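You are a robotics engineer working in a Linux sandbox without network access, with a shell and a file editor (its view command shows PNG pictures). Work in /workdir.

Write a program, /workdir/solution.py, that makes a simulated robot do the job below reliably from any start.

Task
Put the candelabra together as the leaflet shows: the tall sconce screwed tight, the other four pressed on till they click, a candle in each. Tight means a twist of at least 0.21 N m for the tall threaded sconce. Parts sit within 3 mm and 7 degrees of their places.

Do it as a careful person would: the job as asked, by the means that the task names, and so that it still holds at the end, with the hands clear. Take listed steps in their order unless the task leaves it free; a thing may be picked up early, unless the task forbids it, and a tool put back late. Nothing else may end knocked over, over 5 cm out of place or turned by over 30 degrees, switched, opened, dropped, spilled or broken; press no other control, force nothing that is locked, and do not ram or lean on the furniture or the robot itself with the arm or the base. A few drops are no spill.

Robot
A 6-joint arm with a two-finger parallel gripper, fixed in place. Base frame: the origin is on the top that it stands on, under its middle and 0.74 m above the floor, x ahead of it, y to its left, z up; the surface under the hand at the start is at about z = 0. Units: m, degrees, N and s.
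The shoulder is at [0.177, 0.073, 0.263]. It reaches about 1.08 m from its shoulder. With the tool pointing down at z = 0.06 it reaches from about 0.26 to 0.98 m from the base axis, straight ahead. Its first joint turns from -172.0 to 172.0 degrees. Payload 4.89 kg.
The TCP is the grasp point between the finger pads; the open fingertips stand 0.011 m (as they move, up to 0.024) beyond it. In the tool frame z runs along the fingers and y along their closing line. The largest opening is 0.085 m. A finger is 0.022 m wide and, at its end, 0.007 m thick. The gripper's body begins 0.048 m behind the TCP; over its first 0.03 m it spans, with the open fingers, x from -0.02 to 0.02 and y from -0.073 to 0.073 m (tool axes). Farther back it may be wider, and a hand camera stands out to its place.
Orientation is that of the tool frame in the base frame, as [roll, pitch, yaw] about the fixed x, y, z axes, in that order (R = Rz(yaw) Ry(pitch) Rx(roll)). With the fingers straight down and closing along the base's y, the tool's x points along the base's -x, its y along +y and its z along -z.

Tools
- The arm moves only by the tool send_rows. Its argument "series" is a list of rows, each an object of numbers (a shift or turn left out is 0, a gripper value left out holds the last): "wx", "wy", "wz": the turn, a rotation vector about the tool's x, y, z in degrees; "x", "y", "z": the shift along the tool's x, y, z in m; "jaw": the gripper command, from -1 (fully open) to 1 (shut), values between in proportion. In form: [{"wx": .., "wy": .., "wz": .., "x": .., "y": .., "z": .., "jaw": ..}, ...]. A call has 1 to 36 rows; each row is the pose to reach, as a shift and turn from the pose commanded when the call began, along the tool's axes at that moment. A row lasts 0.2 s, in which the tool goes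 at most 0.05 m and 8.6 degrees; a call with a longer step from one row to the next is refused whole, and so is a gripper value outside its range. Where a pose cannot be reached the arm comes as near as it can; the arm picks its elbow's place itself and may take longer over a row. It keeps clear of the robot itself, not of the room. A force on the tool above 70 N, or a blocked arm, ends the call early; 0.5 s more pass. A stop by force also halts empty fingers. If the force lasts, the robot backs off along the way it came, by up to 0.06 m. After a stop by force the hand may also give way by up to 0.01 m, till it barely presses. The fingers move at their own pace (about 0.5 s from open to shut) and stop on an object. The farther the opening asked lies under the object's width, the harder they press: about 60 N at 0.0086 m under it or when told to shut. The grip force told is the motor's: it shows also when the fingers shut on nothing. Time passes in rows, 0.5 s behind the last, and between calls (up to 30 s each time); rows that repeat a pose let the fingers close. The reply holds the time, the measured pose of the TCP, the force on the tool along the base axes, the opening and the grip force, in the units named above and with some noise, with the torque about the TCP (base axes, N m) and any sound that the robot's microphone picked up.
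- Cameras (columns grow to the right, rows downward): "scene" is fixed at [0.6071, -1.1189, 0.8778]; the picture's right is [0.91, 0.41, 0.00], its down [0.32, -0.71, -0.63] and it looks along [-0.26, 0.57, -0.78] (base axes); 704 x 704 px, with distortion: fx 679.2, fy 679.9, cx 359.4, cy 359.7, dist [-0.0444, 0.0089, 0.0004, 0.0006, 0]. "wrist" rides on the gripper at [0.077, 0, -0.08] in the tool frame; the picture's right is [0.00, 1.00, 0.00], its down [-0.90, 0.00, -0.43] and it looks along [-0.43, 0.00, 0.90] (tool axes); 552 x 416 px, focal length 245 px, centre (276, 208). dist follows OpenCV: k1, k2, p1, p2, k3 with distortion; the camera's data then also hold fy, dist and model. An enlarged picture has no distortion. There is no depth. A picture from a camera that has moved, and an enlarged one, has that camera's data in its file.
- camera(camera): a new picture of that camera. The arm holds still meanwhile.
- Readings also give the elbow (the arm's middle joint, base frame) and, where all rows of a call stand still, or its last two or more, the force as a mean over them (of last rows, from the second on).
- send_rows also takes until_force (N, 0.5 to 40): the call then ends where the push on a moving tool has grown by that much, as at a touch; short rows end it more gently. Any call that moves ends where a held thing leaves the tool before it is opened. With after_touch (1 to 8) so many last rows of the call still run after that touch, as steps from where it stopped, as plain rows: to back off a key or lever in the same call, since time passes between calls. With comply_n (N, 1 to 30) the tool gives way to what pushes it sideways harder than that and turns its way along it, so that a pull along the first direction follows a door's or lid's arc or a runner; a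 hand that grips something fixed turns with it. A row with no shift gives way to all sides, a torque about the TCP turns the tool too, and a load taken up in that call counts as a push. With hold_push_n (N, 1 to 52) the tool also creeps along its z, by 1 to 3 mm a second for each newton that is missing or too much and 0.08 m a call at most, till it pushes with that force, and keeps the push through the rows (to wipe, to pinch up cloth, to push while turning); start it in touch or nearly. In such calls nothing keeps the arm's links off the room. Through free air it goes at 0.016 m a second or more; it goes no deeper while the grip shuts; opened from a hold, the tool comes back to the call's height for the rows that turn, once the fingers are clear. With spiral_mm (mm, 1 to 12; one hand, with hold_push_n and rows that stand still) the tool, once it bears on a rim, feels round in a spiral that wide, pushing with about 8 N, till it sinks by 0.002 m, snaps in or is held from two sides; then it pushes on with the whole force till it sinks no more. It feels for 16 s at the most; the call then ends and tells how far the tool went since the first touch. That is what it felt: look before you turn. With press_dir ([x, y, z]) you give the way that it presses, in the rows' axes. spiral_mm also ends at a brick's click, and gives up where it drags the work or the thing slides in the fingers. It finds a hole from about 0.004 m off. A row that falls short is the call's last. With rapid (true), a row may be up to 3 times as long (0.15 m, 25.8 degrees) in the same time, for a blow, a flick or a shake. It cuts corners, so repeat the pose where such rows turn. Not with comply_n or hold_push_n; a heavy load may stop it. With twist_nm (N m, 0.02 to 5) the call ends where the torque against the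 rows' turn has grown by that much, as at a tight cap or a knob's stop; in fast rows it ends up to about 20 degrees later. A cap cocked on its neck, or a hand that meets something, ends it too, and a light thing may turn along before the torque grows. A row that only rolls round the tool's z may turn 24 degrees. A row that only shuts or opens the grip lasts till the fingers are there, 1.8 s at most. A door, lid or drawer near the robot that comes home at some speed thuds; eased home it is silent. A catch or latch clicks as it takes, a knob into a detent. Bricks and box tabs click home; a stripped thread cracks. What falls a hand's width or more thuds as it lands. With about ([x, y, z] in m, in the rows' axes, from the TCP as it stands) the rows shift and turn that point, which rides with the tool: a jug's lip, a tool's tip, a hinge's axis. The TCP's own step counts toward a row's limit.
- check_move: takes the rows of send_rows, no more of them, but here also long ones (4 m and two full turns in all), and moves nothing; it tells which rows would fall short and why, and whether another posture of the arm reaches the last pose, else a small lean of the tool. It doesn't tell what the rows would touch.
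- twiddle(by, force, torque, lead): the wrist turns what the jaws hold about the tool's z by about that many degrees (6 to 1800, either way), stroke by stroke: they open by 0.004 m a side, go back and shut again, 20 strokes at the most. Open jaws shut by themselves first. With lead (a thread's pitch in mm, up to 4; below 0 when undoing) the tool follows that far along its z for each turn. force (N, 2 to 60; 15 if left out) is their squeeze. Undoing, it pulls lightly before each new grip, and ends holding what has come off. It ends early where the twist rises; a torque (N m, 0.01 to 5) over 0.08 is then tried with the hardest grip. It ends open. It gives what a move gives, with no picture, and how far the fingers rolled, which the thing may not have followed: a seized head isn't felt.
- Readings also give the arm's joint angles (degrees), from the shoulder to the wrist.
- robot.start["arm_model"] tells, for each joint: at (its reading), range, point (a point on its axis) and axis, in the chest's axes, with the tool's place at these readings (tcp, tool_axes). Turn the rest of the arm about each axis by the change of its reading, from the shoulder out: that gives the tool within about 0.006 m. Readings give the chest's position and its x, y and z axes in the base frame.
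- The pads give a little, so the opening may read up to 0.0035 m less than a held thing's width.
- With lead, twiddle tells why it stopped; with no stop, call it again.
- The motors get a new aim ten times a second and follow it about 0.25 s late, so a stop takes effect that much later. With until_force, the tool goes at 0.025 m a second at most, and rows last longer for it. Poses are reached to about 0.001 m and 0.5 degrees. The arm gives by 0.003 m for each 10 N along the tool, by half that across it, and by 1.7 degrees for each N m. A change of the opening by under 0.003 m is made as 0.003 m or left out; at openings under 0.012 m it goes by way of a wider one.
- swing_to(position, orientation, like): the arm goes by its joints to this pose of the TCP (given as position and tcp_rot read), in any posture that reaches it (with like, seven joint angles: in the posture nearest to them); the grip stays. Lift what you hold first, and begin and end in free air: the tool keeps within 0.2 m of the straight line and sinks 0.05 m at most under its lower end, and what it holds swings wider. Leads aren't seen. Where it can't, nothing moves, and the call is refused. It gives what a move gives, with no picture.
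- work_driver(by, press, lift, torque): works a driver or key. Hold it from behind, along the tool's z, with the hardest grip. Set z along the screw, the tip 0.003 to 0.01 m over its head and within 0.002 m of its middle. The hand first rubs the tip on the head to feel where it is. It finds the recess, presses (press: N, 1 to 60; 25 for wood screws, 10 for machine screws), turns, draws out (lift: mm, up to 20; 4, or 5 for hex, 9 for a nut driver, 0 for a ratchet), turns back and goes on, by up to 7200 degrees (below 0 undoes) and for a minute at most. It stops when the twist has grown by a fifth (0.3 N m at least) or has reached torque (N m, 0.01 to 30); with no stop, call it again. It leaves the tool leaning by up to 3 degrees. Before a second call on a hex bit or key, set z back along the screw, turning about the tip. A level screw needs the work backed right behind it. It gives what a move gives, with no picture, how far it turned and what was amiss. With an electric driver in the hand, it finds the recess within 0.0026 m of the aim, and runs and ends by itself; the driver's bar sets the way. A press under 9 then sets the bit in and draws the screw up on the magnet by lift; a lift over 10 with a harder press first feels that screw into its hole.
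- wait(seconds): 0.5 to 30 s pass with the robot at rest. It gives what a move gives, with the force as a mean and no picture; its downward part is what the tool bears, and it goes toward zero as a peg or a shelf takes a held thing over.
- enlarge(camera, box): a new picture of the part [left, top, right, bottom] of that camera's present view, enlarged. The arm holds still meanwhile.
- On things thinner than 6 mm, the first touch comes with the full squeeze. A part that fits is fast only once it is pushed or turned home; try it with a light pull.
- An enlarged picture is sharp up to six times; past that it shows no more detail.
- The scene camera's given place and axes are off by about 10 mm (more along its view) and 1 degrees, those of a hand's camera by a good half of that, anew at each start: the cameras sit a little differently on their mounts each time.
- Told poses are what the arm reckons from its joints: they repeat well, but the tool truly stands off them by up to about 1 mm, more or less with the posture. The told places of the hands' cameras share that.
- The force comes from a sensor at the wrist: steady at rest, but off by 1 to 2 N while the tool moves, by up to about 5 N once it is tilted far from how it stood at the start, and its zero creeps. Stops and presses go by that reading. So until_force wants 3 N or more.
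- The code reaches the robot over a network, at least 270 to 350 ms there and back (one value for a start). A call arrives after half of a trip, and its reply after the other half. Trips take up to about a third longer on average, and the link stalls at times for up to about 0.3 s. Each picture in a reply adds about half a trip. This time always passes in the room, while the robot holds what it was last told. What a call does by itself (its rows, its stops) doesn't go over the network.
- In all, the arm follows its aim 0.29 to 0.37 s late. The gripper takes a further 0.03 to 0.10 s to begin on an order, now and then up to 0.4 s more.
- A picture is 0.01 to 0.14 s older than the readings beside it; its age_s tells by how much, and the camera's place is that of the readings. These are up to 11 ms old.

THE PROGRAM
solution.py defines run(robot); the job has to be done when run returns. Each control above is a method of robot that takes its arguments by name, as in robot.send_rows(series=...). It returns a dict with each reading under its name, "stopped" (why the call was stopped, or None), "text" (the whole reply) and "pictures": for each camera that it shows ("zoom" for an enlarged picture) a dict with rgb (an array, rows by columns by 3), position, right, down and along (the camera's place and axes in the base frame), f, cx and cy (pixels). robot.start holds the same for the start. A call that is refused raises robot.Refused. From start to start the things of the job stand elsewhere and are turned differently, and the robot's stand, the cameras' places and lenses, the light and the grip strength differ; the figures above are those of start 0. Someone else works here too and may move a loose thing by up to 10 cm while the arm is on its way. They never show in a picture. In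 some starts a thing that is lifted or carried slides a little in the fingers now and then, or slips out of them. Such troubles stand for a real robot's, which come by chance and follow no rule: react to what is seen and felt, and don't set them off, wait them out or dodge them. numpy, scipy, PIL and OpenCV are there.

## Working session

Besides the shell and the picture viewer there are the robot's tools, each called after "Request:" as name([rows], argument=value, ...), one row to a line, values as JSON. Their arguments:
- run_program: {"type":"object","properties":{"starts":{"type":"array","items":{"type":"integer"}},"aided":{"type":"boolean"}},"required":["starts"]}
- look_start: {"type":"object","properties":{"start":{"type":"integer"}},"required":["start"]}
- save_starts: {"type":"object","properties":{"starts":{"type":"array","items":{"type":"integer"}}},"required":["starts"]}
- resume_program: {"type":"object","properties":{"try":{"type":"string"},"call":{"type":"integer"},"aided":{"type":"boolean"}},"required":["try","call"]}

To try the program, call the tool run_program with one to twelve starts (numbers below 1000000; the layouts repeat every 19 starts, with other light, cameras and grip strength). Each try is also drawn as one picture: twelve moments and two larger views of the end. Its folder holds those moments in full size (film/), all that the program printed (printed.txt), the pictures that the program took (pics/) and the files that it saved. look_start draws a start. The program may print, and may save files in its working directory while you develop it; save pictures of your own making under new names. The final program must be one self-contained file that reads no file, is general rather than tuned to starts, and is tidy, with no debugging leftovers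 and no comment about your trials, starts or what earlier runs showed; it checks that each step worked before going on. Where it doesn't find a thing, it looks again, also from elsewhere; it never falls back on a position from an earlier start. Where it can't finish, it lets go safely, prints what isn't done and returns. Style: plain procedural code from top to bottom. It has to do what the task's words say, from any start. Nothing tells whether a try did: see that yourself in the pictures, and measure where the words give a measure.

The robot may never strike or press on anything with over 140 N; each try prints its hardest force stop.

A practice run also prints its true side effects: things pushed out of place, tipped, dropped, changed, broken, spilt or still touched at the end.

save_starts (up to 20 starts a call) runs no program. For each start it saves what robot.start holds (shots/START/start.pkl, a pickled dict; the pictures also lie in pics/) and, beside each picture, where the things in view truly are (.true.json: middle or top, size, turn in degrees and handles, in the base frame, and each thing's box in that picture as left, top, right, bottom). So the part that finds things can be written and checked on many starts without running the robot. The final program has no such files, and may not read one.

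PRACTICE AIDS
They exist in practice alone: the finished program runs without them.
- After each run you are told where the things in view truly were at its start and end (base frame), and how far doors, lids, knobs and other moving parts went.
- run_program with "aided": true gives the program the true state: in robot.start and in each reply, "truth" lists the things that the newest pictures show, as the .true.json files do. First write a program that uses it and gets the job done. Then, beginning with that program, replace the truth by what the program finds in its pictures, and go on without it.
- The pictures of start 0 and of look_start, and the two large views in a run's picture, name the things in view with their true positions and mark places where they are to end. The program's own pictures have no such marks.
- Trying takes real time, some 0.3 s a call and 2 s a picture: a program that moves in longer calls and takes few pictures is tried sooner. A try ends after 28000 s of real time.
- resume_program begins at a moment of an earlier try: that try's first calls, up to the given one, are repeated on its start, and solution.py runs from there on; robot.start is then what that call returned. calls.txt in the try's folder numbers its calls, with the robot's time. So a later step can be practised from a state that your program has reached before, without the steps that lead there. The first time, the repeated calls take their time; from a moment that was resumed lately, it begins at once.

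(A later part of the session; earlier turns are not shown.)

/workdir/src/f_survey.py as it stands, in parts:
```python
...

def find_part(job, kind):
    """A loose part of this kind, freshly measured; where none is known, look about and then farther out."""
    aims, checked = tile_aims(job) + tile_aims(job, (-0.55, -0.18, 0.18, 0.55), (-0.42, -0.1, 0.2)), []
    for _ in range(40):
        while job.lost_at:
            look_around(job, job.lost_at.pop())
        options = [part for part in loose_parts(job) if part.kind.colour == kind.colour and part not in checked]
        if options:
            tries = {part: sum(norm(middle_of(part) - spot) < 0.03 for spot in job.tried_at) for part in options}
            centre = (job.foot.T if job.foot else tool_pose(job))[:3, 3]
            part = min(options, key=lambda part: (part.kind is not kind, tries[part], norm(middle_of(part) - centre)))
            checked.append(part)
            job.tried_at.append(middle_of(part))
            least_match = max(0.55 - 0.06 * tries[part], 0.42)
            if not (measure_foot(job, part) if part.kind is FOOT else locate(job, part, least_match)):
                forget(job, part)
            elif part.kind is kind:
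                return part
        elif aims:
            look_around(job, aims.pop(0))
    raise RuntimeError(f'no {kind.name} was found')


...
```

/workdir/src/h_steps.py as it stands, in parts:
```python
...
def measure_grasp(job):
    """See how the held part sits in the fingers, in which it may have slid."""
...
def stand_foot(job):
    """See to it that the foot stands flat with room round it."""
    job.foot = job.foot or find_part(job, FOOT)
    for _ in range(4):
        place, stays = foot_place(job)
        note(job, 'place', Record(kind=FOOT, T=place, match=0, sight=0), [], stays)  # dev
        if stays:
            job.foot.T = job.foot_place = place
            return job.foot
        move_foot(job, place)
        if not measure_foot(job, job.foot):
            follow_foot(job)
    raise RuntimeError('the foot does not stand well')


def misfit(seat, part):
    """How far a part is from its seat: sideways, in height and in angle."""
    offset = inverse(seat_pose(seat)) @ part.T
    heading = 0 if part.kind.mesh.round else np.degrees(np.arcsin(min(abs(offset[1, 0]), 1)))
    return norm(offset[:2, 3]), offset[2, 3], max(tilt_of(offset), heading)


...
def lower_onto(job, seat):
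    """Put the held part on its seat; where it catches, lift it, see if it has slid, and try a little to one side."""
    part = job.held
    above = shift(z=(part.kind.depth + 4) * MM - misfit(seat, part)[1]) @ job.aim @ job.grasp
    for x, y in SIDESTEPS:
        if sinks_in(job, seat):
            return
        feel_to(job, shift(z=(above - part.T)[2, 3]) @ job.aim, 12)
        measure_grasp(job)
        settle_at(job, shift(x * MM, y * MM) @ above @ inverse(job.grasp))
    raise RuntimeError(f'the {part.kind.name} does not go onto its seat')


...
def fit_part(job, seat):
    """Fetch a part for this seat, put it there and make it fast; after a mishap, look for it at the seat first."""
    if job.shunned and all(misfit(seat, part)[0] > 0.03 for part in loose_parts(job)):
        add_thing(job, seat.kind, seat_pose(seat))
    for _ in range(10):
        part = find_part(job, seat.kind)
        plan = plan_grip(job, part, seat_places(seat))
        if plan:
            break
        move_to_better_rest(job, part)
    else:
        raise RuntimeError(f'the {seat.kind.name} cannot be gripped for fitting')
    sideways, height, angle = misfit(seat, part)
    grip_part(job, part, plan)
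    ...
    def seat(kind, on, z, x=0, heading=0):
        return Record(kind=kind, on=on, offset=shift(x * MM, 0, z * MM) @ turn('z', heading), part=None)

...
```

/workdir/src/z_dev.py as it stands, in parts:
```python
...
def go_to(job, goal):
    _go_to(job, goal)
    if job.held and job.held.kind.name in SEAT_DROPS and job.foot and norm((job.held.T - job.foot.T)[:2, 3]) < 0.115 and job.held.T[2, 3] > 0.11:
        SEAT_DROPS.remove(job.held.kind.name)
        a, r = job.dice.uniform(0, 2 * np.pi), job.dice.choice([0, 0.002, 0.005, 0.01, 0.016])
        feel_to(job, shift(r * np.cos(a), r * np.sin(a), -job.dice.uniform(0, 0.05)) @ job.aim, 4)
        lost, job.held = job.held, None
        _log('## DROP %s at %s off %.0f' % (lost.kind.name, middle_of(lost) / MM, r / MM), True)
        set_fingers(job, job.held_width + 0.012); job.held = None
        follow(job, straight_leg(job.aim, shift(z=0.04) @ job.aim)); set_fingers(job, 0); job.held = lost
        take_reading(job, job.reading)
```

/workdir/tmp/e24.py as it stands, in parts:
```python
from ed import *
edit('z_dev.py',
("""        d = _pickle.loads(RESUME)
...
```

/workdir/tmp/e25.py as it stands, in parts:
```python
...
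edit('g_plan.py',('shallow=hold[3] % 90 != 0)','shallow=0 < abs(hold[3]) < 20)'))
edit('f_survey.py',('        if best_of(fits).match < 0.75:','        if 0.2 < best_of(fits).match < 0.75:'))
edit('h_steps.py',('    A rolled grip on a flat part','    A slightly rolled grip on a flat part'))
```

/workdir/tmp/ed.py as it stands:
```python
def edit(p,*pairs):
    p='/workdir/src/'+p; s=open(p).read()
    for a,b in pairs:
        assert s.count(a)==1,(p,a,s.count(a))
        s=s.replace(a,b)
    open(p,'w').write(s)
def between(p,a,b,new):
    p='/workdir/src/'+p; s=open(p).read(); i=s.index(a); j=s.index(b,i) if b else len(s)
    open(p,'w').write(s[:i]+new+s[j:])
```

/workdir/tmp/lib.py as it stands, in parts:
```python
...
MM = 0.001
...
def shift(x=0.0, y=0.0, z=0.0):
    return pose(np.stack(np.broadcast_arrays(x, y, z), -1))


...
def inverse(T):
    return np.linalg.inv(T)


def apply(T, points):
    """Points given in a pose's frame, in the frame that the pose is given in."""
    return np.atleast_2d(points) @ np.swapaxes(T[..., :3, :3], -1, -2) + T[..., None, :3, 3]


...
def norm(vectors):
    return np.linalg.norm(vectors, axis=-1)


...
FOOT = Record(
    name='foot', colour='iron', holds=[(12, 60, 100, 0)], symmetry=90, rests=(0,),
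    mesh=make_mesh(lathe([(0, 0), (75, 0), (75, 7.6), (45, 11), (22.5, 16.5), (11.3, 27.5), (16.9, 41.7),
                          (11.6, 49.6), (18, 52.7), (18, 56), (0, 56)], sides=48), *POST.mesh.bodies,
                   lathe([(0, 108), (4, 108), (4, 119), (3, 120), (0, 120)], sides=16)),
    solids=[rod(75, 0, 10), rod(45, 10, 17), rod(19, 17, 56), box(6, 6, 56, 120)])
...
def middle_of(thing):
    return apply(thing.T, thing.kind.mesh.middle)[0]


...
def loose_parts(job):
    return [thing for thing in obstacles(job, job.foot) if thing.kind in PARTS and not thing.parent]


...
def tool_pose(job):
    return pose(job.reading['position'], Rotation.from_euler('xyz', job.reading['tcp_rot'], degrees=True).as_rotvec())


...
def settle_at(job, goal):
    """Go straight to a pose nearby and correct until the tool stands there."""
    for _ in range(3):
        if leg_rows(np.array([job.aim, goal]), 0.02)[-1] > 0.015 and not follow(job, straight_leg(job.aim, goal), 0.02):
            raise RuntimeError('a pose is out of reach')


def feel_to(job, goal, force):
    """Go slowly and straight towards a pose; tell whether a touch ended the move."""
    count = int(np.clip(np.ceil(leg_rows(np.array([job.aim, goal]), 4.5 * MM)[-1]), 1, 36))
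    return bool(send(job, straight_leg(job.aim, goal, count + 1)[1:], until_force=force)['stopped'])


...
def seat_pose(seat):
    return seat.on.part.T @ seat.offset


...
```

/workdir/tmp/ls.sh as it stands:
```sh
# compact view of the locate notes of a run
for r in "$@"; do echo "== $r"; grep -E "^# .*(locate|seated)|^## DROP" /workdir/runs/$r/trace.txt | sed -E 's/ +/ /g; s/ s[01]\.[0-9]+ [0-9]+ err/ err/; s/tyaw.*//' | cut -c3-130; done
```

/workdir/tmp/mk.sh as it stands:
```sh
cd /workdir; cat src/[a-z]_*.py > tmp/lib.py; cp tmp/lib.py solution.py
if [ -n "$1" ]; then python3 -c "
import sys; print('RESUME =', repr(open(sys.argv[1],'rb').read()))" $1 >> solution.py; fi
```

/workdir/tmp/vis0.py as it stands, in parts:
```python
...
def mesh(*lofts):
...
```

View /workdir/runs/055_start70/film.png

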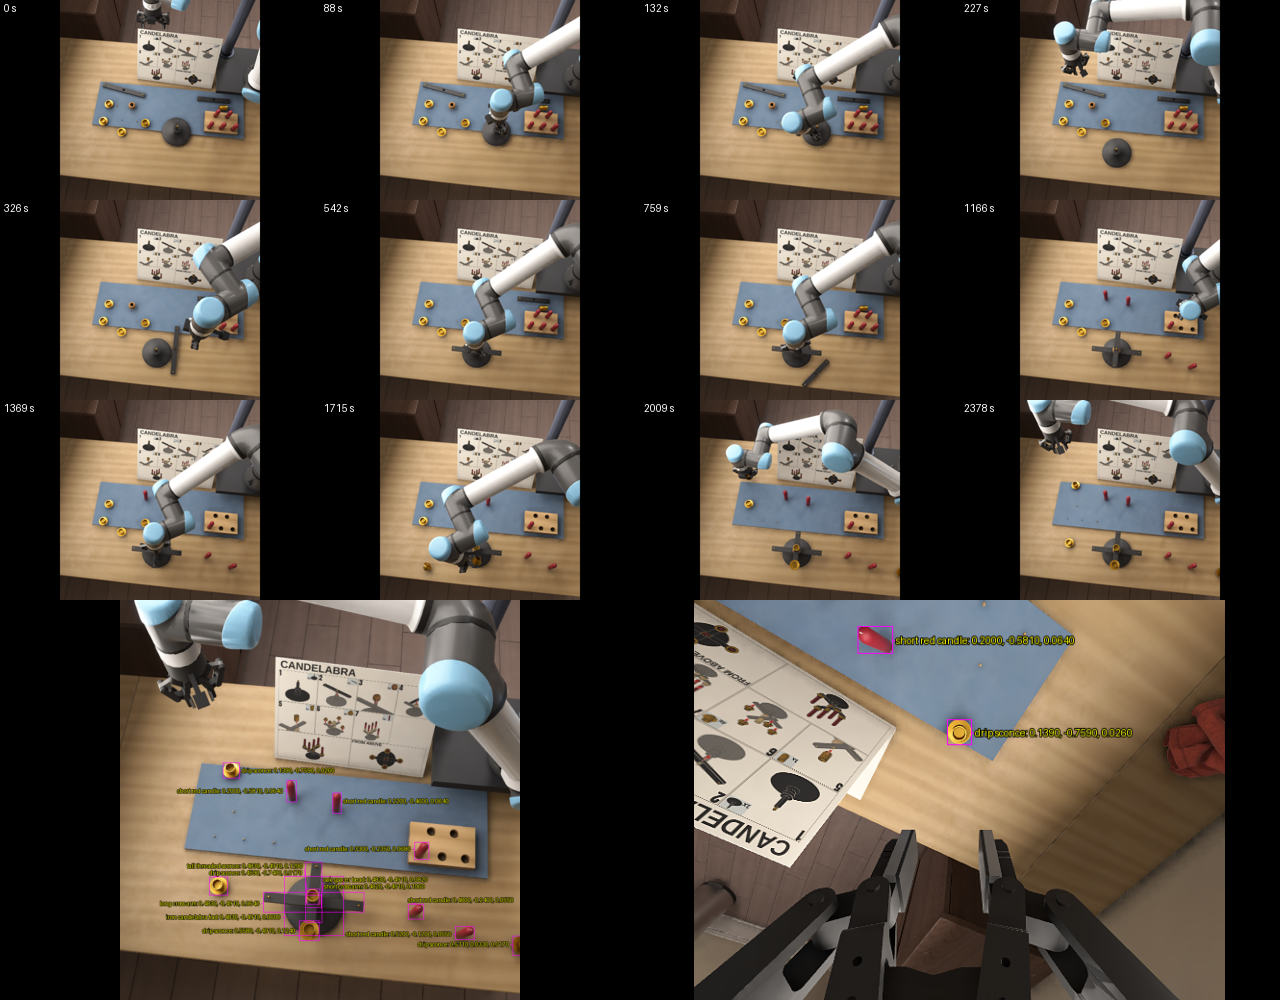

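```bash
cd /workdir/tmp && cat > e1.py <<'EOF'
from ed import *
edit('f_survey.py',
('''def find_part(job, kind):
    """A loose part of this kind, freshly measured; where none is known, look about and then farther out."""''',
'''def find_part(job, kind, goal):
    """A loose part of this kind, freshly measured: one at its goal, or else the least tried and nearest.

    Where none is known, look about and then farther out.
    """'''),
('''            centre = (job.foot.T if job.foot else tool_pose(job))[:3, 3]
            part = min(options, key=lambda part: (part.kind is not kind, tries[part], norm(middle_of(part) - centre)))
''','''            away = {part: norm(middle_of(part) - goal) for part in options}
            part = min(options, key=lambda part: (away[part] > 0.04, part.kind is not kind, tries[part], away[part]))
'''))
edit('h_steps.py',
('find_part(job, FOOT)','find_part(job, FOOT, tool_pose(job)[:3, 3])'),
('''    if job.shunned and all(misfit(seat, part)[0] > 0.03 for part in loose_parts(job)):
''','''    goal = apply(seat_pose(seat), seat.kind.mesh.middle)[0]
    if job.shunned and all(norm(middle_of(part) - goal) > 0.04 for part in loose_parts(job)):
'''),
('find_part(job, seat.kind)','find_part(job, seat.kind, goal)'),
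('''        feel_to(job, shift(z=(above - part.T)[2, 3]) @ job.aim, 12)
        measure_grasp(job)
        settle_at(job, shift(x * MM, y * MM) @ above @ inverse(job.grasp))
''','''        feel_to(job, shift(z=max((above - part.T)[2, 3], 4 * MM)) @ job.aim, 12)
        measure_grasp(job)
        goal = shift(x * MM, y * MM) @ above @ inverse(job.grasp)
        if feel_to(job, goal, 6):
            raise RuntimeError(f'something is in the way of the {part.kind.name}')
        settle_at(job, goal)
'''))
edit('z_dev.py',('find_part(job, FOOT)','find_part(job, FOOT, tool_pose(job)[:3, 3])'))
EOF
python3 e1.py && cd .. && sh tmp/mk.sh && for r in 72 73 74; do echo == $r; sh tmp/ls.sh 055_start$r | awk '{print}' | grep -vE "seated" | cut -c1-125 | head -70; done
```

```text
== 72
== 055_start72
6 [71] 222s locate long arm at [349.9 75.5 17.7] tilt 0.8 yaw 43.0 m0.77 err [-0.1 -0.5 -0.3] ttilt 0 
9 [87] 272s locate long arm at [ 479.8 -279.9 10.1] tilt 0.1 yaw -179.9 m0.83 err [-0.2 0.1 1.1] ttilt 0 
 DROP long arm at [800.2 75.5 162.6] off 16
13 [134] 419s locate long arm at [798.3 58.6 64.4] tilt 2.6 yaw 134.2 m0.04 err [-112.7 -145.4 47.4] ttilt 92 
14 [140] 449s locate long arm at [911.3 204.5 17.5] tilt 91.6 yaw -10.0 m0.77 err [0.3 0.5 0.5] ttilt 92 
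17 [158] 523s locate long arm at [ 564.1 -264.8 10.4] tilt 0.9 yaw 45.0 m0.85 err [0.1 0.2 1.4] ttilt 0 
25 [181] 584s locate bead at [620.8 -55.9 15.7] tilt 0.3 yaw -0.0 m0.65 err [-0.2 0.1 -0.3] ttilt 180 
29 [210] 661s locate bead at [629.5 -16.5 18.8] tilt 90.5 yaw 150.2 m0.70 err [ 0.5 -0.5 -0.2] ttilt 90 
32 [225] 708s locate bead at [ 639. -140.2 15.9] tilt 0.2 yaw 0.5 m0.70 err [ 0. -0.2 -0.1] ttilt 0 
 DROP bead at [800.7 57.3 174.4] off 2
36 [258] 788s locate bead at [798.9 59.7 82.1] tilt 0.4 yaw 0.2 m0.89 err [-0.1 -0.3 0.1] ttilt 0 
42 [272] 823s locate short arm at [711.1 399.6 18.7] tilt 1.0 yaw 45.0 m0.82 err [ 0.1 -0.4 0.7] ttilt 0 
 DROP short arm at [808.5 63.8 152.2] off 10
46 [310] 946s locate short arm at [906.6 58.9 38.3] tilt 154.4 yaw 69.0 m0.83 err [-0.4 -0.1 0.3] ttilt 154 
50 [337] 1069s locate short arm at [797.9 60.4 105.1] tilt 4.8 yaw -134.7 m0.12 err [-122.1 13.4 67.1] ttilt 157 
51 [344] 1141s locate short arm at [920.2 46.5 39. ] tilt 155.8 yaw 63.9 m0.85 err [ 0.2 -0.5 1. ] ttilt 157 
54 [363] 1221s locate short arm at [ 611.1 -184.3 9.4] tilt 144.4 yaw 29.7 m0.77 err [ 1.1 -0.3 1.4] ttilt 145 
58 [389] 1293s locate short arm at [ 611. -181.5 12.7] tilt 89.6 yaw 28.6 m0.83 err [ 0. -0.5 0.7] ttilt 90 
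61 [406] 1349s locate short arm at [798.5 59.3 104.7] tilt 2.0 yaw -134.9 m0.15 err [183.5 251.3 95.7] ttilt 0 
62 [412] 1389s locate short arm at [ 615. -191.6 8.8] tilt 3.4 yaw 30.2 m0.84 err [ 0. 0.4 -0.2] ttilt 0 
70 [436] 1449s locate tall sconce at [783.1 393.2 23.3] tilt 89.7 yaw 156.7 m0.86 err [0.1 0.2 0.3] ttilt 90 
73 [454] 1513s locate tall sconce at [620.1 237.6 23.9] tilt 90.3 yaw 87.1 m0.85 err [ 0.1 -0.4 -0.1] ttilt 90 
76 [475] 1565s locate tall sconce at [600.2 261. 30.3] tilt 0.2 yaw 0.3 m0.76 err [ 0.2 -0. 0.3] ttilt 0 
 DROP tall sconce at [800.9 43.2 161.3] off 16
80 [510] 1652s locate tall sconce at [796. 56.7 124.9] tilt 13.5 yaw 136.2 m0.27 err [-49. 212.7 849.9] ttilt 90 
81 [516] 1670s locate drip sconce at [527.8 79.2 25.9] tilt 0.1 yaw 0.9 m0.86 err [-0.2 0.2 -0.1] ttilt 0 
83 [520] 1680s locate drip sconce at [505.9 -84.3 26. ] tilt 0.2 yaw 1.1 m0.86 err [-0.1 -0.3 -0. ] ttilt 0 
85 [524] 1689s locate drip sconce at [ 449.1 -143.8 26. ] tilt 0.2 yaw -0.3 m0.85 err [ 0.1 0.2 -0. ] ttilt 0 
87 [528] 1699s locate drip sconce at [357.9 -66.8 25.8] tilt 0.3 yaw -1.4 m0.90 err [-0.1 -0.8 -0.2] ttilt 0 
90 [586] 1857s locate tall sconce at [796.9 58.3 127.7] tilt 3.4 yaw 135.8 m0.17 err [-48.1 214.3 852.7] ttilt 90 
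91 [592] 1872s locate drip sconce at [527.9 79.1 25.5] tilt 0.1 yaw 0.9 m0.85 err [-0.1 0.1 -0.5] ttilt 0 
93 [596] 1882s locate drip sconce at [505.8 -84.4 26.3] tilt 0.2 yaw 2.4 m0.83 err [-0.2 -0.4 0.3] ttilt 0 
95 [600] 1891s locate drip sconce at [ 449.2 -143.7 25.7] tilt 0.3 yaw -0.3 m0.84 err [ 0.2 0.3 -0.3] ttilt 0 
97 [604] 1901s locate drip sconce at [357.8 -66.7 25.5] tilt 0.3 yaw -2.2 m0.88 err [-0.2 -0.7 -0.5] ttilt 0 
100 [661] 2053s locate tall sconce at [796.8 56.8 124.7] tilt 15.7 yaw 133.9 m0.16 err [-48.2 212.8 849.7] ttilt 90 
101 [667] 2068s locate drip sconce at [527.7 79.1 25.6] tilt 0.1 yaw 0.7 m0.85 err [-0.3 0.1 -0.4] ttilt 0 
103 [671] 2077s locate drip sconce at [505.8 -84.2 26.2] tilt 0.2 yaw 2.9 m0.84 err [-0.2 -0.2 0.2] ttilt 0 
105 [675] 2087s locate drip sconce at [ 449.1 -143.9 25.2] tilt 0.2 yaw -0.9 m0.86 err [ 0.1 0.1 -0.8] ttilt 0 
107 [679] 2098s locate drip sconce at [357.8 -66.8 25.8] tilt 0.2 yaw -1.3 m0.87 err [-0.2 -0.8 -0.2] ttilt 0 
110 [739] 2251s locate tall sconce at [796.6 56. 125.2] tilt 13.2 yaw 135.1 m0.18 err [-48.4 212. 850.2] ttilt 90 
111 [745] 2266s locate drip sconce at [527.7 79.2 26. ] tilt 0.3 yaw 0.9 m0.84 err [-0.3 0.2 0. ] ttilt 0 
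113 [749] 2276s locate drip sconce at [505.7 -84.3 25.6] tilt 0.2 yaw 2.9 m0.85 err [-0.3 -0.3 -0.4] ttilt 0 
115 [753] 2285s locate drip sconce at [ 449.2 -143.7 25.8] tilt 0.3 yaw -0.7 m0.85 err [ 0.2 0.3 -0.2] ttilt 0 
117 [757] 2296s locate drip sconce at [357.9 -66.7 25.7] tilt 0.3 yaw -1.5 m0.90 err [-0.1 -0.7 -0.3] ttilt 0 
120 [815] 2451s locate tall sconce at [796.8 56.6 124.8] tilt 15.6 yaw 135.4 m0.15 err [-48.2 212.6 849.8] ttilt 90 
121 [821] 2466s locate drip sconce at [527.7 79.1 25.5] tilt 0.1 yaw 0.8 m0.85 err [-0.3 0.1 -0.5] ttilt 0 
123 [825] 2476s locate drip sconce at [505.8 -84.2 25.5] tilt 0.2 yaw 2.8 m0.85 err [-0.2 -0.2 -0.5] ttilt 0 
125 [829] 2485s locate drip sconce at [ 448.9 -143.8 26.2] tilt 0.2 yaw -1.0 m0.85 err [-0.1 0.2 0.2] ttilt 0 
127 [833] 2496s locate drip sconce at [357.8 -66.8 25.5] tilt 0.2 yaw -0.8 m0.88 err [-0.2 -0.8 -0.5] ttilt 0 
130 [892] 2655s locate tall sconce at [796.8 56.1 125.6] tilt 12.9 yaw 134.7 m0.18 err [-48.2 212.1 850.6] ttilt 90 
131 [898] 2669s locate drip sconce at [527.8 79. 26.1] tilt 0.2 yaw 0.7 m0.84 err [-0.2 0. 0.1] ttilt 0 
133 [902] 2679s locate drip sconce at [505.8 -84.4 26.1] tilt 0.2 yaw 2.9 m0.84 err [-0.2 -0.4 0.1] ttilt 0 
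135 [906] 2688s locate drip sconce at [ 449.3 -143.7 25.4] tilt 0.2 yaw -0.6 m0.85 err [ 0.3 0.3 -0.6] ttilt 0 
137 [910] 2698s locate drip sconce at [357.9 -66.7 25.8] tilt 0.3 yaw -1.8 m0.89 err [-0.1 -0.7 -0.2] ttilt 0 
140 [969] 2865s locate tall sconce at [798.2 57.2 126.9] tilt 17.6 yaw 133.7 m0.16 err [-46.8 213.2 851.9] ttilt 90 
141 [975] 2880s locate drip sconce at [527.7 79.1 25.8] tilt 0.1 yaw 0.6 m0.85 err [-0.3 0.1 -0.2] ttilt 0 
143 [979] 2889s locate drip sconce at [505.9 -84.4 25.6] tilt 0.2 yaw 1.2 m0.85 err [-0.1 -0.4 -0.4] ttilt 0 
145 [983] 2899s locate drip sconce at [ 449.1 -143.8 26.1] tilt 0.2 yaw -1.2 m0.85 err [0.1 0.2 0.1] ttilt 0 
147 [987] 2909s locate drip sconce at [358. -66.7 25.8] tilt 0.2 yaw -2.2 m0.89 err [-0. -0.7 -0.2] ttilt 0 
== 73
== 055_start73
6 [75] 229s locate long arm at [ 212.1 -774.1 19.4] tilt 0.4 yaw 89.7 m0.86 err [ 0.1 -0.1 1.4] ttilt 0 
 DROP long arm at [ 502.2 -559. 175.2] off 2
10 [121] 339s locate long arm at [ 500.1 -560.3 67.1] tilt 3.1 yaw 0.9 m0.66 err [ 0.1 -0.3 2.1] ttilt 0 
16 [138] 403s locate bead at [ 303.9 -687.5 25.1] tilt 0.5 yaw 0.2 m0.81 err [-0.1 -0.5 0.1] ttilt 0 
 DROP bead at [ 498.8 -561.4 177.7] off 2
20 [170] 479s locate bead at [ 500.7 -559.7 82.3] tilt 0.4 yaw -0.6 m0.91 err [-0.3 0.3 0.3] ttilt 0 
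26 [184] 513s locate short arm at [ 219.3 -319.1 19.5] tilt 1.8 yaw 89.6 m0.74 err [-0.7 -0.1 1.5] ttilt 0 
 DROP short arm at [ 497.8 -560.4 163.1] off 2
30 [218] 609s locate short arm at [ 499.8 -559.9 108. ] tilt 2.5 yaw 90.3 m0.72 err [-0.2 0.1 1. ] ttilt 0 
36 [235] 674s locate tall sconce at [ 452.3 -342.8 14.9] tilt 90.0 yaw -171.1 m0.80 err [ 0.3 0.2 -0.1] ttilt 90 
39 [253] 726s locate tall sconce at [ 518.9 -282.3 21.7] tilt 0.1 yaw 0.8 m0.76 err [-0.1 -0.3 0.7] ttilt 0 
 DROP tall sconce at [ 499.9 -558.7 167. ] off 2
43 [285] 802s locate tall sconce at [ 500.5 -560. 134.6] tilt 0.1 yaw 0.3 m0.83 err [0.5 0. 0.6] ttilt 0 
50 [318] 1007s locate drip sconce at [ 377.9 -719.9 26.1] tilt 0.2 yaw -0.6 m0.86 err [-0.1 0.1 0.1] ttilt 0 
 DROP drip sconce at [ 500.9 -619.3 150.6] off 16
54 [349] 1081s locate drip sconce at [ 500.6 -619.6 124.7] tilt 0.1 yaw -1.1 m0.83 err [ 0.6 -0.6 0.7] ttilt 0 
 DROP drip sconce at [ 498.6 -634.4 154.5] off 2
58 [381] 1160s locate drip sconce at [ 432.5 -789.2 19.5] tilt 40.8 yaw 2.7 m0.81 err [ 0.5 -0.2 0.5] ttilt 40 
61 [398] 1203s locate drip sconce at [ 239.1 -699.7 26. ] tilt 0.2 yaw -60.0 m0.87 err [ 0.1 -0.7 -0. ] ttilt 0 
65 [428] 1279s locate drip sconce at [ 396.4 -677.3 25.4] tilt 0.2 yaw -1.8 m0.82 err [ 0.4 -0.3 -0.6] ttilt 0 
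 DROP drip sconce at [ 497.9 -633.4 167.5] off 2
69 [463] 1363s locate drip sconce at [ 562.1 -682.7 19.9] tilt 53.1 yaw -25.9 m0.01 err [ 62.1 -47.7 -106.1] ttilt 0 
70 [469] 1378s locate drip sconce at [ 298.2 -823.5 26.1] tilt 0.2 yaw 0.6 m0.86 err [ 0.2 -0.5 0.1] ttilt 0 
 DROP drip sconce at [ 495.4 -626.1 158.7] off 10
74 [504] 1458s locate drip sconce at [ 480.7 -647.9 16.6] tilt 0.3 yaw -0.7 m0.79 err [-0.3 0.1 -0.4] ttilt 0 
77 [524] 1506s locate drip sconce at [ 587.2 -655. 16.2] tilt 179.8 yaw -179.2 m0.85 err [ 0.2 -0. -0.8] ttilt 180 
80 [545] 1559s locate drip sconce at [ 574.9 -734.8 19. ] tilt 114.1 yaw 20.9 m0.68 err [-0.1 0.2 -0. ] ttilt 113 
83 [564] 1619s locate drip sconce at [ 239.8 -580.4 26.4] tilt 0.2 yaw -0.2 m0.84 err [-0.2 -0.4 0.4] ttilt 0 
91 [588] 1676s locate drip sconce at [ 376.9 -879.6 25.8] tilt 0.2 yaw -0.4 m0.88 err [-0.1 0.4 -0.2] ttilt 0 
94 [604] 1716s locate drip sconce at [ 571.1 -169.6 17.3] tilt 0.0 yaw -1.1 m0.78 err [ 0.1 -0.6 0.3] ttilt 0 
98 [628] 1775s locate drip sconce at [ 495.6 -483.6 127.1] tilt 8.2 yaw -89.8 m0.15 err [ -4.4 152.4 2.1] ttilt 0 
99 [634] 1786s locate drip sconce at [ 563. -221.6 17. ] tilt 0.2 yaw 1.0 m0.86 err [-0. 0.4 -0. ] ttilt 0 
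107 [659] 1844s locate drip sconce at [ 499.8 -635.7 125. ] tilt 0.3 yaw -90.0 m0.84 err [-0.2 0.3 -0. ] ttilt 0 
111 [687] 1908s locate drip sconce at [ 539.5 -300.3 19.6] tilt 113.6 yaw 132.8 m0.67 err [ 0.5 -0.3 0.6] ttilt 112 
115 [719] 2006s locate drip sconce at [ 606.6 -559.3 80.8] tilt 5.1 yaw -1.7 m0.09 err [106.6 -75.3 -44.2] ttilt 0 
116 [725] 2020s locate drip sconce at [ 666.9 -167.7 17.2] tilt 0.1 yaw 0.0 m0.78 err [-0.1 0.3 0.2] ttilt 0 
125 [755] 2090s locate drip sconce at [ 239.4 -700.9 26.6] tilt 0.2 yaw -0.5 m0.83 err [-0.6 0.1 0.6] ttilt 0 
133 [781] 2147s locate candle at [ 379.7 -340. 68.5] tilt 0.2 yaw 89.8 m0.92 err [-0.3 0. 0.5] ttilt 0 
 DROP candle at [ 390.8 -559.8 176.8] off 2
137 [816] 2226s locate candle at [ 389.7 -560.7 134. ] tilt 0.1 yaw -75.0 m0.91 err [-0.3 0.3 1. ] ttilt 0 
143 [832] 2261s locate candle at [ 380.2 -280. 68.6] tilt 0.2 yaw 89.2 m0.91 err [ 0.2 -0. 0.6] ttilt 0 
 DROP candle at [ 606.2 -563.5 184.8] off 5
147 [866] 2338s locate candle at [ 609.4 -558.8 133.3] tilt 1.1 yaw 46.5 m0.20 err [-74.6 -3.8 123.3] ttilt 90 
148 [872] 2352s locate candle at [ 681.7 -560.9 9.1] tilt 88.4 yaw -100.4 m0.75 err [-2.3 -5.9 -0.9] ttilt 90 
151 [890] 2405s locate candle at [ 560.9 -280.8 11.4] tilt 86.5 yaw 134.8 m0.70 err [-3.1 -1.8 0.4] ttilt 90 
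155 [916] 2479s locate candle at [ 315.1 -309.6 68.4] tilt 0.1 yaw 89.7 m0.92 err [ 0.1 -0.6 0.4] ttilt 0 
163 [940] 2532s locate candle at [ 380.4 -219.8 68.5] tilt 0.2 yaw 89.1 m0.91 err [-0.6 0.2 0.5] ttilt 0 
171 [960] 2577s locate candle at [ 315.3 -249.5 68.3] tilt 0.1 yaw 89.5 m0.94 err [ 0.3 -0.5 0.3] ttilt 0 
179 [983] 2627s locate candle at [ 609.6 -558.5 133.5] tilt 0.2 yaw 45.5 m0.90 err [0.6 0.5 0.5] ttilt 0 
191 [1014] 2688s locate candle at [ 609.7 -561.2 111.7] tilt 15.2 yaw -49.3 m0.37 err [109.7 -1.2 -72.3] ttilt 0 
198 [1027] 2709s locate candle at [ 610. -560.2 133.2] tilt 0.5 yaw -45.4 m0.20 err [110. -0.2 -50.8] ttilt 0 
199 [1034] 2727s locate candle at [ 560.7 -280.5 9.2] tilt 89.2 yaw 127.2 m0.70 err [-3.3 -1.5 -1.8] ttilt 90 
== 74
== 055_start74
9 [104] 302s locate long arm at [ 165.5 -770.6 19.1] tilt 1.0 yaw 90.0 m0.77 err [ 0.5 -0.6 1.1] ttilt 0 
13 [141] 414s locate long arm at [ 460. -501.7 63.5] tilt 0.1 yaw -164.2 m0.04 err [296. 267.3 45.5] ttilt 0 
14 [148] 448s locate long arm at [ 164.4 -769.9 19.3] tilt 0.7 yaw 90.0 m0.87 err [ 0.4 -0.9 1.3] ttilt 0 
 DROP long arm at [ 459.9 -501.2 158.6] off 0
18 [190] 555s locate long arm at [ 460.3 -501.8 66.5] tilt 3.6 yaw -164.7 m0.67 err [ 0.3 -0.8 1.5] ttilt 0 
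24 [207] 616s locate bead at [ 356. -693.3 24.9] tilt 0.4 yaw -0.2 m0.79 err [ 0. -0.3 -0.1] ttilt 0 
 DROP bead at [ 459.1 -498.9 159.4] off 2
28 [240] 695s locate bead at [ 459.6 -501. 82. ] tilt 0.4 yaw 0.2 m0.90 err [-0.4 0. -0. ] ttilt 0 
34 [256] 731s locate short arm at [ 170.4 -315.8 17.9] tilt 1.3 yaw 90.0 m0.79 err [ 0.4 -0.8 -0.1] ttilt 0 
 DROP short arm at [ 458.7 -502.5 178.2] off 2
38 [288] 814s locate short arm at [ 459.7 -501.5 107.6] tilt 2.1 yaw -75.4 m0.76 err [-0.3 -0.5 0.6] ttilt 0 
44 [303] 872s locate tall sconce at [ 218.1 -232.9 22.4] tilt 89.9 yaw -121.8 m0.84 err [ 0.1 0.1 -0.6] ttilt 90 
47 [322] 924s locate tall sconce at [ 196.6 -479.9 23.2] tilt 90.0 yaw -14.8 m0.81 err [ 0.6 -0.9 0.2] ttilt 90 
50 [337] 961s locate tall sconce at [ 199.4 -479.4 29.6] tilt 0.4 yaw -0.9 m0.78 err [ 0.4 -0.4 -0.4] ttilt 0 
 DROP tall sconce at [ 463.2 -516.1 156.2] off 16
54 [371] 1049s locate tall sconce at [ 423.3 -653.1 14.8] tilt 90.1 yaw 54.0 m0.89 err [ 0.3 -0.1 -0.2] ttilt 90 
57 [387] 1090s locate tall sconce at [ 202.4 -559.5 23.9] tilt 90.1 yaw -136.6 m0.84 err [ 0.4 -0.5 -0.1] ttilt 90 
60 [402] 1131s locate tall sconce at [ 459. -497.3 125.2] tilt 7.0 yaw -166.6 m0.20 err [259. 62.7 95.2] ttilt 0 
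61 [408] 1146s locate tall sconce at [ 199.7 -560.7 30. ] tilt 0.1 yaw 135.3 m0.75 err [-0.3 -0.7 -0. ] ttilt 0 
70 [448] 1346s locate drip sconce at [ 273. -687.2 25.7] tilt 0.1 yaw 0.7 m0.85 err [-0. -0.2 -0.3] ttilt 0 
 DROP drip sconce at [ 479.4 -574.1 187.1] off 0
74 [478] 1416s locate drip sconce at [ 480. -574.1 125.5] tilt 0.1 yaw -1.3 m0.84 err [-0. -0.1 -0.5] ttilt 0 
80 [498] 1466s locate drip sconce at [ 278.2 -793.3 25.7] tilt 0.2 yaw -0.0 m0.86 err [ 0.2 -0.3 -0.3] ttilt 0 
 DROP drip sconce at [ 443.2 -424.7 158.8] off 5
84 [532] 1541s locate tall sconce at [ 429.3 -404.4 141.1] tilt 170.7 yaw -177.3 m0.42 s0.70 2
85 [541] 1567s locate drip sconce at [ 428.2 -382.4 16.5] tilt 178.1 yaw -179.5 m0.80 s1.00 2
88 [557] 1610s locate drip sconce at [ 503.4 -243. 18.6] tilt 113.8 yaw 45.4 m0.72 err [ 0.4 -0. -0.4] ttilt 112 
91 [577] 1674s locate drip sconce at [ 358.3 -880.1 25.9] tilt 0.2 yaw -0.9 m0.86 err [ 0.3 -0.1 -0.1] ttilt 0 
94 [592] 1710s locate drip sconce at [ 220.1 -700.3 25.9] tilt 0.0 yaw 0.4 m0.86 err [ 0.1 -0.3 -0.1] ttilt 0 
 DROP drip sconce at [ 441.1 -426.7 146.9] off 2
98 [626] 1796s locate drip sconce at [ 252.1 -881.3 25.7] tilt 0.1 yaw 0.2 m0.86 err [ 0.1 -0.3 -0.3] ttilt 0 
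102 [654] 1868s locate drip sconce at [ 439.7 -428. 125.5] tilt 0.2 yaw -73.1 m0.85 err [-0.3 -0. -0.5] ttilt 0 
108 [673] 1916s locate drip sconce at [ 510.7 -230.5 17.2] tilt 0.3 yaw -0.7 m0.78 err [-0.3 -0.5 0.2] ttilt 0 
 DROP drip sconce at [ 562.1 -463.6 119.6] off 10
112 [706] 1991s locate drip sconce at [ 550. -345.2 16.9] tilt 0.0 yaw -1.5 m0.81 err [ 0. -0.2 -0.1] ttilt 0 
121 [733] 2054s locate drip sconce at [ 252.2 -881.8 25.9] tilt 0.3 yaw 2.1 m0.87 err [ 0.2 -0.8 -0.1] ttilt 0 
129 [760] 2119s locate candle at [ 330.1 -335.3 67.8] tilt 0.2 yaw 90.4 m0.94 err [ 0.1 -0.3 -0.2] ttilt 0 
 DROP candle at [ 351.9 -529.3 211.6] off 2
133 [795] 2195s locate candle at [ 354.1 -529.8 133.2] tilt 0.5 yaw 165.8 m0.89 err [0.1 0.2 0.2] ttilt 0 
139 [810] 2227s locate candle at [ 330. -275.5 67.8] tilt 0.6 yaw 89.5 m0.90 err [-0. -0.5 -0.2] ttilt 0 
 DROP candle at [ 570.5 -464.1 179.4] off 10
143 [845] 2314s locate candle at [ 518.3 -518.5 29.8] tilt 116.0 yaw 115.1 m0.42 err [-14.7 9.5 -12.2] ttilt 136 
144 [852] 2336s locate candle at [ 534.3 -523.8 47.4] tilt 43.9 yaw 67.6 m0.76 err [1.3 4.2 5.4] ttilt 136 
147 [872] 2395s locate candle at [ 181.5 -648.2 19.4] tilt 90.9 yaw -106.9 m0.85 err [ 0.5 -0.2 -0.6] ttilt 90 
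151 [902] 2470s locate candle at [ 568.4 -475.9 147.8] tilt 8.4 yaw -119.5 m0.34 err [214.4 54.1 14.8] ttilt 0 
152 [908] 2486s locate candle at [ 265. -305.5 68.3] tilt 0.4 yaw 90.1 m0.92 err [ 0. -0.5 0.3] ttilt 0 
160 [930] 2536s locate candle at [ 185.8 -648.6 20. ] tilt 89.9 yaw 97.2 m0.85 err [ 0.8 -0.6 0. ] ttilt 90 
163 [950] 2592s locate candle at [ 220.3 -700.3 64. ] tilt 0.0 yaw -104.8 m0.91 err [ 0.3 -0.3 -0. ] ttilt 0 
171 [975] 2646s locate candle at [ 329.9 -215. 67.9] tilt 0.2 yaw 89.7 m0.92 err [-0.1 -0. -0.1] ttilt 0 
179 [999] 2695s locate candle at [ 265. -245. 68.3] tilt 0.1 yaw 90.5 m0.93 err [-0. 0. 0.3] ttilt 0 
```

```bash
cd /workdir; sed -i 's/job.dice.choice(\[0, 0.002, 0.005, 0.01, 0.016\])/job.dice.choice([0, 0.002, 0.004, 0.006])/' src/z_dev.py; sh tmp/mk.sh; echo "SEAT_DROPS = ['drip sconce']*4 + ['tall sconce','short arm','candle']" >> solution.py
```

```text
(no output)
```

Request:
run_program(starts=[96,70,79,85], aided=true)

```text
start 96: the program ran to its end; ended at 3945 s after 1455 calls; force stops 0; side effects: ca cup long a on the floor; ca cup short b on the floor; picture: runs/056_start96/film.png
truly, at the start (base frame, m): iron candelabra foot middle [0.433, -0.553, 0.068], turned 102.0 degrees; long cross arm middle [0.196, -0.853, 0.018], turned -108.0 degrees; short red candle middle [0.38, -0.335, 0.068], turned 90.0 degrees; short red candle middle [0.38, -0.275, 0.068], turned 90.0 degrees; short cross arm middle [0.2, -0.303, 0.018], turned -4.0 degrees; short red candle middle [0.38, -0.215, 0.068], turned 90.0 degrees; short red candle middle [0.315, -0.305, 0.068], turned 90.0 degrees; oak spacer bead middle [0.3, -0.75, 0.025], turned 90.0 degrees; short red candle middle [0.315, -0.245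, 0.068], turned 90.0 degrees; drip sconce middle [0.309, -0.893, 0.026], turned 24.0 degrees; drip sconce middle [0.531, -0.773, 0.017], turned -59.0 degrees; drip sconce middle [0.443, -0.781, 0.017], turned 7.0 degrees; drip sconce middle [0.373, -0.743, 0.026], turned 124.0 degrees; tall threaded sconce middle [0.283, -0.657, 0.024], turned 109.0 degrees; candelabra leaflet middle [0.023, -0.619, 0.133], turned 88.0 degrees; blue felt board middle [0.295, -0.55, 0.018], turned 90.0 degrees
truly, at the end (base frame, m): iron candelabra foot middle [0.497, -0.499, 0.06], turned 73.0 degrees; long cross arm middle [0.497, -0.499, 0.064], turned -107.0 degrees; short red candle middle [0.38, -0.335, 0.068], turned 90.0 degrees; short red candle middle [0.38, -0.275, 0.068], turned 90.0 degrees; short cross arm middle [0.498, -0.5, 0.106], turned -17.0 degrees; short red candle middle [0.38, -0.215, 0.068], turned 90.0 degrees; short red candle middle [0.315, -0.305, 0.068], turned 90.0 degrees; oak spacer bead middle [0.497, -0.5, 0.082], turned 102.0 degrees; short red candle middle [0.315, -0.245, 0.068], turned 90.0 degrees; drip sconce middle [0.425, -0.478, 0.125], turned -148.0 degrees; drip sconce middle [0.57, -0.521, 0.125], turned -92.0 degrees; tall threaded sconce middle [0.497, -0.499, 0.129], turned 127.0 degrees
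Trying again: the long arm slipped out of the fingers.
## DROP short arm at [ 503.3 -501.9  184.7] off 4
Trying again: the short arm slipped out of the fingers.
Trying again: the fingers did not close on the short arm as they should.
Trying again: the fingers did not close on the short arm as they should.
Trying again: the tall sconce slipped out of the fingers.
## DROP tall sconce at [ 501.4 -505.5  190.3] off 6
Trying again: the tall sconce slipped out of the fingers.
## DROP drip sconce at [ 567.5 -520.6  181.8] off 6
Trying again: the drip sconce slipped out of the fingers.
Trying again: the drip sconce slipped out of the fingers.
Trying again: the drip sconce does not come free.
## DROP drip sconce at [ 575.  -515.   141.8] off 6
Trying again: the drip sconce slipped out of the fingers.
## DROP drip sconce at [ 570.7 -525.1  160.4] off 6
Trying again: the drip sconce slipped out of the fingers.
## DROP drip sconce at [ 567.6 -517.2  171.9] off 6
Trying again: the drip sconce slipped out of the fingers.
Trying again: the drip sconce does not come free.
Trying again: the drip sconce does not come free.
Trying again: the drip sconce does not come free.
Trying again: the drip sconce does not come free.
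Trying again: the drip sconce does not come free.
Trying again: the drip sconce does not come free.
Trying again: the drip sconce does not come free.
Trying again: no drip sconce was found.
Trying again: no drip sconce was found.
Trying again: no drip sconce was found.
Trying again: no drip sconce was found.
Trying again: no drip sconce was found.
Trying again: no drip sconce was found.
Trying again: no drip sconce was found.
Trying again: no drip sconce was found.
Giving up: too many mishaps.
Not fitted: drip sconce, drip sconce, candle, candle, candle, candle, candle.
time 3945 calls 1455 cpu 586 None

start 70: the program ran to its end; ended at 2479 s after 903 calls; force stops 0; side effects: ca crown on the floor; picture: runs/056_start70/film.png
truly, at the start (base frame, m): iron candelabra foot middle [0.365, -0.402, 0.069], turned 151.0 degrees; long cross arm middle [0.162, -0.71, 0.018], turned 80.0 degrees; short red candle middle [0.33, -0.235, 0.068], turned 90.0 degrees; short red candle middle [0.33, -0.175, 0.068], turned 90.0 degrees; short cross arm middle [0.17, -0.215, 0.018], turned 90.0 degrees; short red candle middle [0.33, -0.115, 0.068], turned 90.0 degrees; short red candle middle [0.265, -0.205, 0.068], turned 90.0 degrees; oak spacer bead middle [0.25, -0.65, 0.025], turned 90.0 degrees; short red candle middle [0.265, -0.145, 0.068], turned 90.0 degrees; drip sconce middle [0.252, -0.777, 0.026], turned -39.0 degrees; drip sconce middle [0.35, -0.79, 0.026], turned 41.0 degrees; drip sconce middle [0.396, -0.686, 0.017], turned 48.0 degrees; drip sconce middle [0.338, -0.568, 0.026], turned -70.0 degrees; tall threaded sconce middle [0.213, -0.165, 0.024], turned -55.0 degrees; candelabra leaflet middle [-0.005, -0.434, 0.133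], turned 87.0 degrees
truly, at the end (base frame, m): iron candelabra foot middle [0.46, -0.4, 0.06], turned 180.0 degrees; long cross arm middle [0.46, -0.4, 0.065], turned 180.0 degrees; short red candle middle [0.33, -0.235, 0.068], turned 90.0 degrees; short red candle middle [0.5, -0.161, 0.055], turned 76.0 degrees; short cross arm middle [0.46, -0.4, 0.107], turned 87.0 degrees; short red candle middle [0.519, -0.019, 0.055], turned 120.0 degrees; short red candle middle [0.2, -0.58, 0.064], turned 75.0 degrees; oak spacer bead middle [0.46, -0.4, 0.082], turned 110.0 degrees; short red candle middle [0.221, -0.46, 0.064], turned 60.0 degrees; drip sconce middle [0.252, -0.777, 0.026], turned -39.0 degrees; drip sconce middle [0.35, -0.79, 0.026], turned 41.0 degrees; drip sconce middle [0.396, -0.686, 0.017], turned 48.0 degrees; drip sconce middle [0.338, -0.568, 0.026], turned -70.0 degrees; tall threaded sconce middle [1.792, -1.185, -0.725], turned 12.0 degrees
Trying again: the fingers met something on the way to the long arm.
## DROP short arm at [ 458.3 -400.4  164.5] off 2
Trying again: the short arm slipped out of the fingers.
## DROP tall sconce at [ 462.5 -400.8  155.5] off 2
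Trying again: the tall sconce slipped out of the fingers.
Trying again: no tall sconce was found.
Trying again: no tall sconce was found.
Trying again: no tall sconce was found.
Trying again: no tall sconce was found.
Trying again: no tall sconce was found.
Trying again: no tall sconce was found.
Trying again: no tall sconce was found.
Giving up: too many mishaps.
Not fitted: tall sconce, drip sconce, drip sconce, drip sconce, drip sconce, candle, candle, candle, candle, candle.
time 2479 calls 903 cpu 454 None

start 79: the program ran to its end; ended at 2317 s after 790 calls; force stops 0; side effects: none; picture: runs/056_start79/film.png
truly, at the start (base frame, m): iron candelabra foot middle [0.422, -0.492, 0.065], turned -15.0 degrees; long cross arm middle [0.151, -0.809, 0.018], turned 91.0 degrees; short red candle middle [0.325, -0.349, 0.068], turned 90.0 degrees; short red candle middle [0.325, -0.289, 0.068], turned 90.0 degrees; short cross arm middle [0.165, -0.329, 0.018], turned 90.0 degrees; short red candle middle [0.325, -0.229, 0.068], turned 90.0 degrees; short red candle middle [0.26, -0.319, 0.068], turned 90.0 degrees; oak spacer bead middle [0.269, -0.579, 0.025], turned -109.0 degrees; short red candle middle [0.26, -0.259, 0.068], turned 90.0 degrees; drip sconce middle [0.252, -0.849, 0.026], turned 90.0 degrees; drip sconce middle [0.327, -0.889, 0.026], turned 90.0 degrees; drip sconce middle [0.461, -0.776, 0.017], turned 149.0 degrees; drip sconce middle [0.336, -0.687, 0.026], turned 14.0 degrees; tall threaded sconce middle [0.424, -0.372, 0.015], turned 168.0 degrees
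truly, at the end (base frame, m): iron candelabra foot middle [0.46, -0.54, 0.06], turned -30.0 degrees; long cross arm middle [0.459, -0.54, 0.064], turned 151.0 degrees; short red candle middle [0.46, -0.54, 0.184], turned -84.0 degrees; short red candle middle [0.556, -0.593, 0.133], turned 103.0 degrees; short cross arm middle [0.459, -0.54, 0.106], turned -120.0 degrees; short red candle middle [0.497, -0.474, 0.175], turned 91.0 degrees; short red candle middle [0.364, -0.486, 0.133], turned 76.0 degrees; oak spacer bead middle [0.459, -0.54, 0.082], turned -85.0 degrees; short red candle middle [0.422, -0.606, 0.175], turned 46.0 degrees; drip sconce middle [0.556, -0.593, 0.083], turned 120.0 degrees; drip sconce middle [0.497, -0.474, 0.125], turned 140.0 degrees; drip sconce middle [0.363, -0.486, 0.083], turned 153.0 degrees; drip sconce middle [0.422, -0.606, 0.125], turned 22.0 degrees; tall threaded sconce middle [0.46, -0.54, 0.129], turned 91.0 degrees; blue felt board middle [0.241, -0.564, 0.018], turned 90.0 degrees
## DROP short arm at [ 460.7 -546.1  159.4] off 6
Trying again: the short arm slipped out of the fingers.
Trying again: the fingers did not close on the short arm as they should.
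Trying again: the fingers did not close on the short arm as they should.
Trying again: the short arm shifted in the fingers.
## DROP tall sconce at [ 460.9 -539.6  159.9] off 0
Trying again: the tall sconce slipped out of the fingers.
## DROP drip sconce at [ 422.5 -604.   164.6] off 2
Trying again: the drip sconce slipped out of the fingers.
## DROP drip sconce at [ 497.  -471.4  166.3] off 2
Trying again: the drip sconce slipped out of the fingers.
## DROP drip sconce at [ 498.5 -474.3  141.3] off 0
Trying again: the drip sconce slipped out of the fingers.
## DROP drip sconce at [ 555.2 -592.5  128.4] off 2
Trying again: the drip sconce slipped out of the fingers.
## DROP candle at [ 359.3 -490.7  208. ] off 6
Trying again: the candle slipped out of the fingers.
The candelabra is put together.
time 2317 calls 790 cpu 409 None

start 85: the program ran to its end; ended at 2212 s after 831 calls; force stops 0; side effects: none; picture: runs/056_start85/film.png
truly, at the start (base frame, m): iron candelabra foot middle [0.393, -0.571, 0.069], turned -115.0 degrees; long cross arm middle [0.215, -0.77, 0.018], turned 90.0 degrees; short red candle middle [0.38, -0.335, 0.068], turned 90.0 degrees; short red candle middle [0.38, -0.275, 0.068], turned 90.0 degrees; short cross arm middle [0.22, -0.315, 0.018], turned 90.0 degrees; short red candle middle [0.38, -0.215, 0.068], turned 90.0 degrees; short red candle middle [0.315, -0.305, 0.068], turned 90.0 degrees; oak spacer bead middle [0.327, -0.729, 0.025], turned 11.0 degrees; short red candle middle [0.315, -0.245, 0.068], turned 90.0 degrees; drip sconce middle [0.305, -0.835, 0.026], turned 90.0 degrees; drip sconce middle [0.435, -0.865, 0.017], turned 141.0 degrees; drip sconce middle [0.38, -0.795, 0.026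], turned 90.0 degrees; drip sconce middle [0.451, -0.748, 0.017], turned 119.0 degrees; tall threaded sconce middle [0.237, -0.182, 0.024], turned 42.0 degrees; blue felt board middle [0.295, -0.55, 0.018], turned 90.0 degrees
truly, at the end (base frame, m): iron candelabra foot middle [0.5, -0.499, 0.06], turned -105.0 degrees; long cross arm middle [0.5, -0.499, 0.064], turned 75.0 degrees; short red candle middle [0.528, -0.393, 0.133], turned 104.0 degrees; short red candle middle [0.574, -0.519, 0.175], turned 86.0 degrees; short cross arm middle [0.5, -0.499, 0.106], turned 165.0 degrees; short red candle middle [0.5, -0.499, 0.184], turned 79.0 degrees; short red candle middle [0.427, -0.479, 0.175], turned 89.0 degrees; oak spacer bead middle [0.5, -0.499, 0.082], turned 28.0 degrees; short red candle middle [0.471, -0.605, 0.133], turned 112.0 degrees; drip sconce middle [0.529, -0.393, 0.083], turned 119.0 degrees; drip sconce middle [0.471, -0.605, 0.083], turned 138.0 degrees; drip sconce middle [0.427, -0.479, 0.125], turned 98.0 degrees; drip sconce middle [0.573, -0.519, 0.125], turned 70.0 degrees; tall threaded sconce middle [0.5, -0.499, 0.129], turned 171.0 degrees; blue felt board middle [0.295, -0.55, 0.018], turned 90.0 degrees
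## DROP short arm at [ 499.3 -496.3  142.3] off 4
Trying again: the short arm slipped out of the fingers.
Trying again: the tall sconce slipped out of the fingers.
## DROP tall sconce at [ 496.6 -501.5  173.8] off 4
Trying again: the tall sconce slipped out of the fingers.
## DROP drip sconce at [ 575.7 -524.8  164.4] off 6
Trying again: the drip sconce slipped out of the fingers.
Trying again: the drip sconce slipped out of the fingers.
## DROP drip sconce at [ 574.3 -518.2  173.8] off 2
Trying again: the drip sconce slipped out of the fingers.
## DROP drip sconce at [ 425.6 -479.   175.6] off 2
Trying again: the drip sconce slipped out of the fingers.
Trying again: the drip sconce slipped out of the fingers.
## DROP drip sconce at [ 471.6 -605.7  113. ] off 0
Trying again: the drip sconce slipped out of the fingers.
## DROP candle at [ 528.7 -392.   191.1] off 0
Trying again: the candle slipped out of the fingers.
The candelabra is put together.
time 2212 calls 831 cpu 225 None
```

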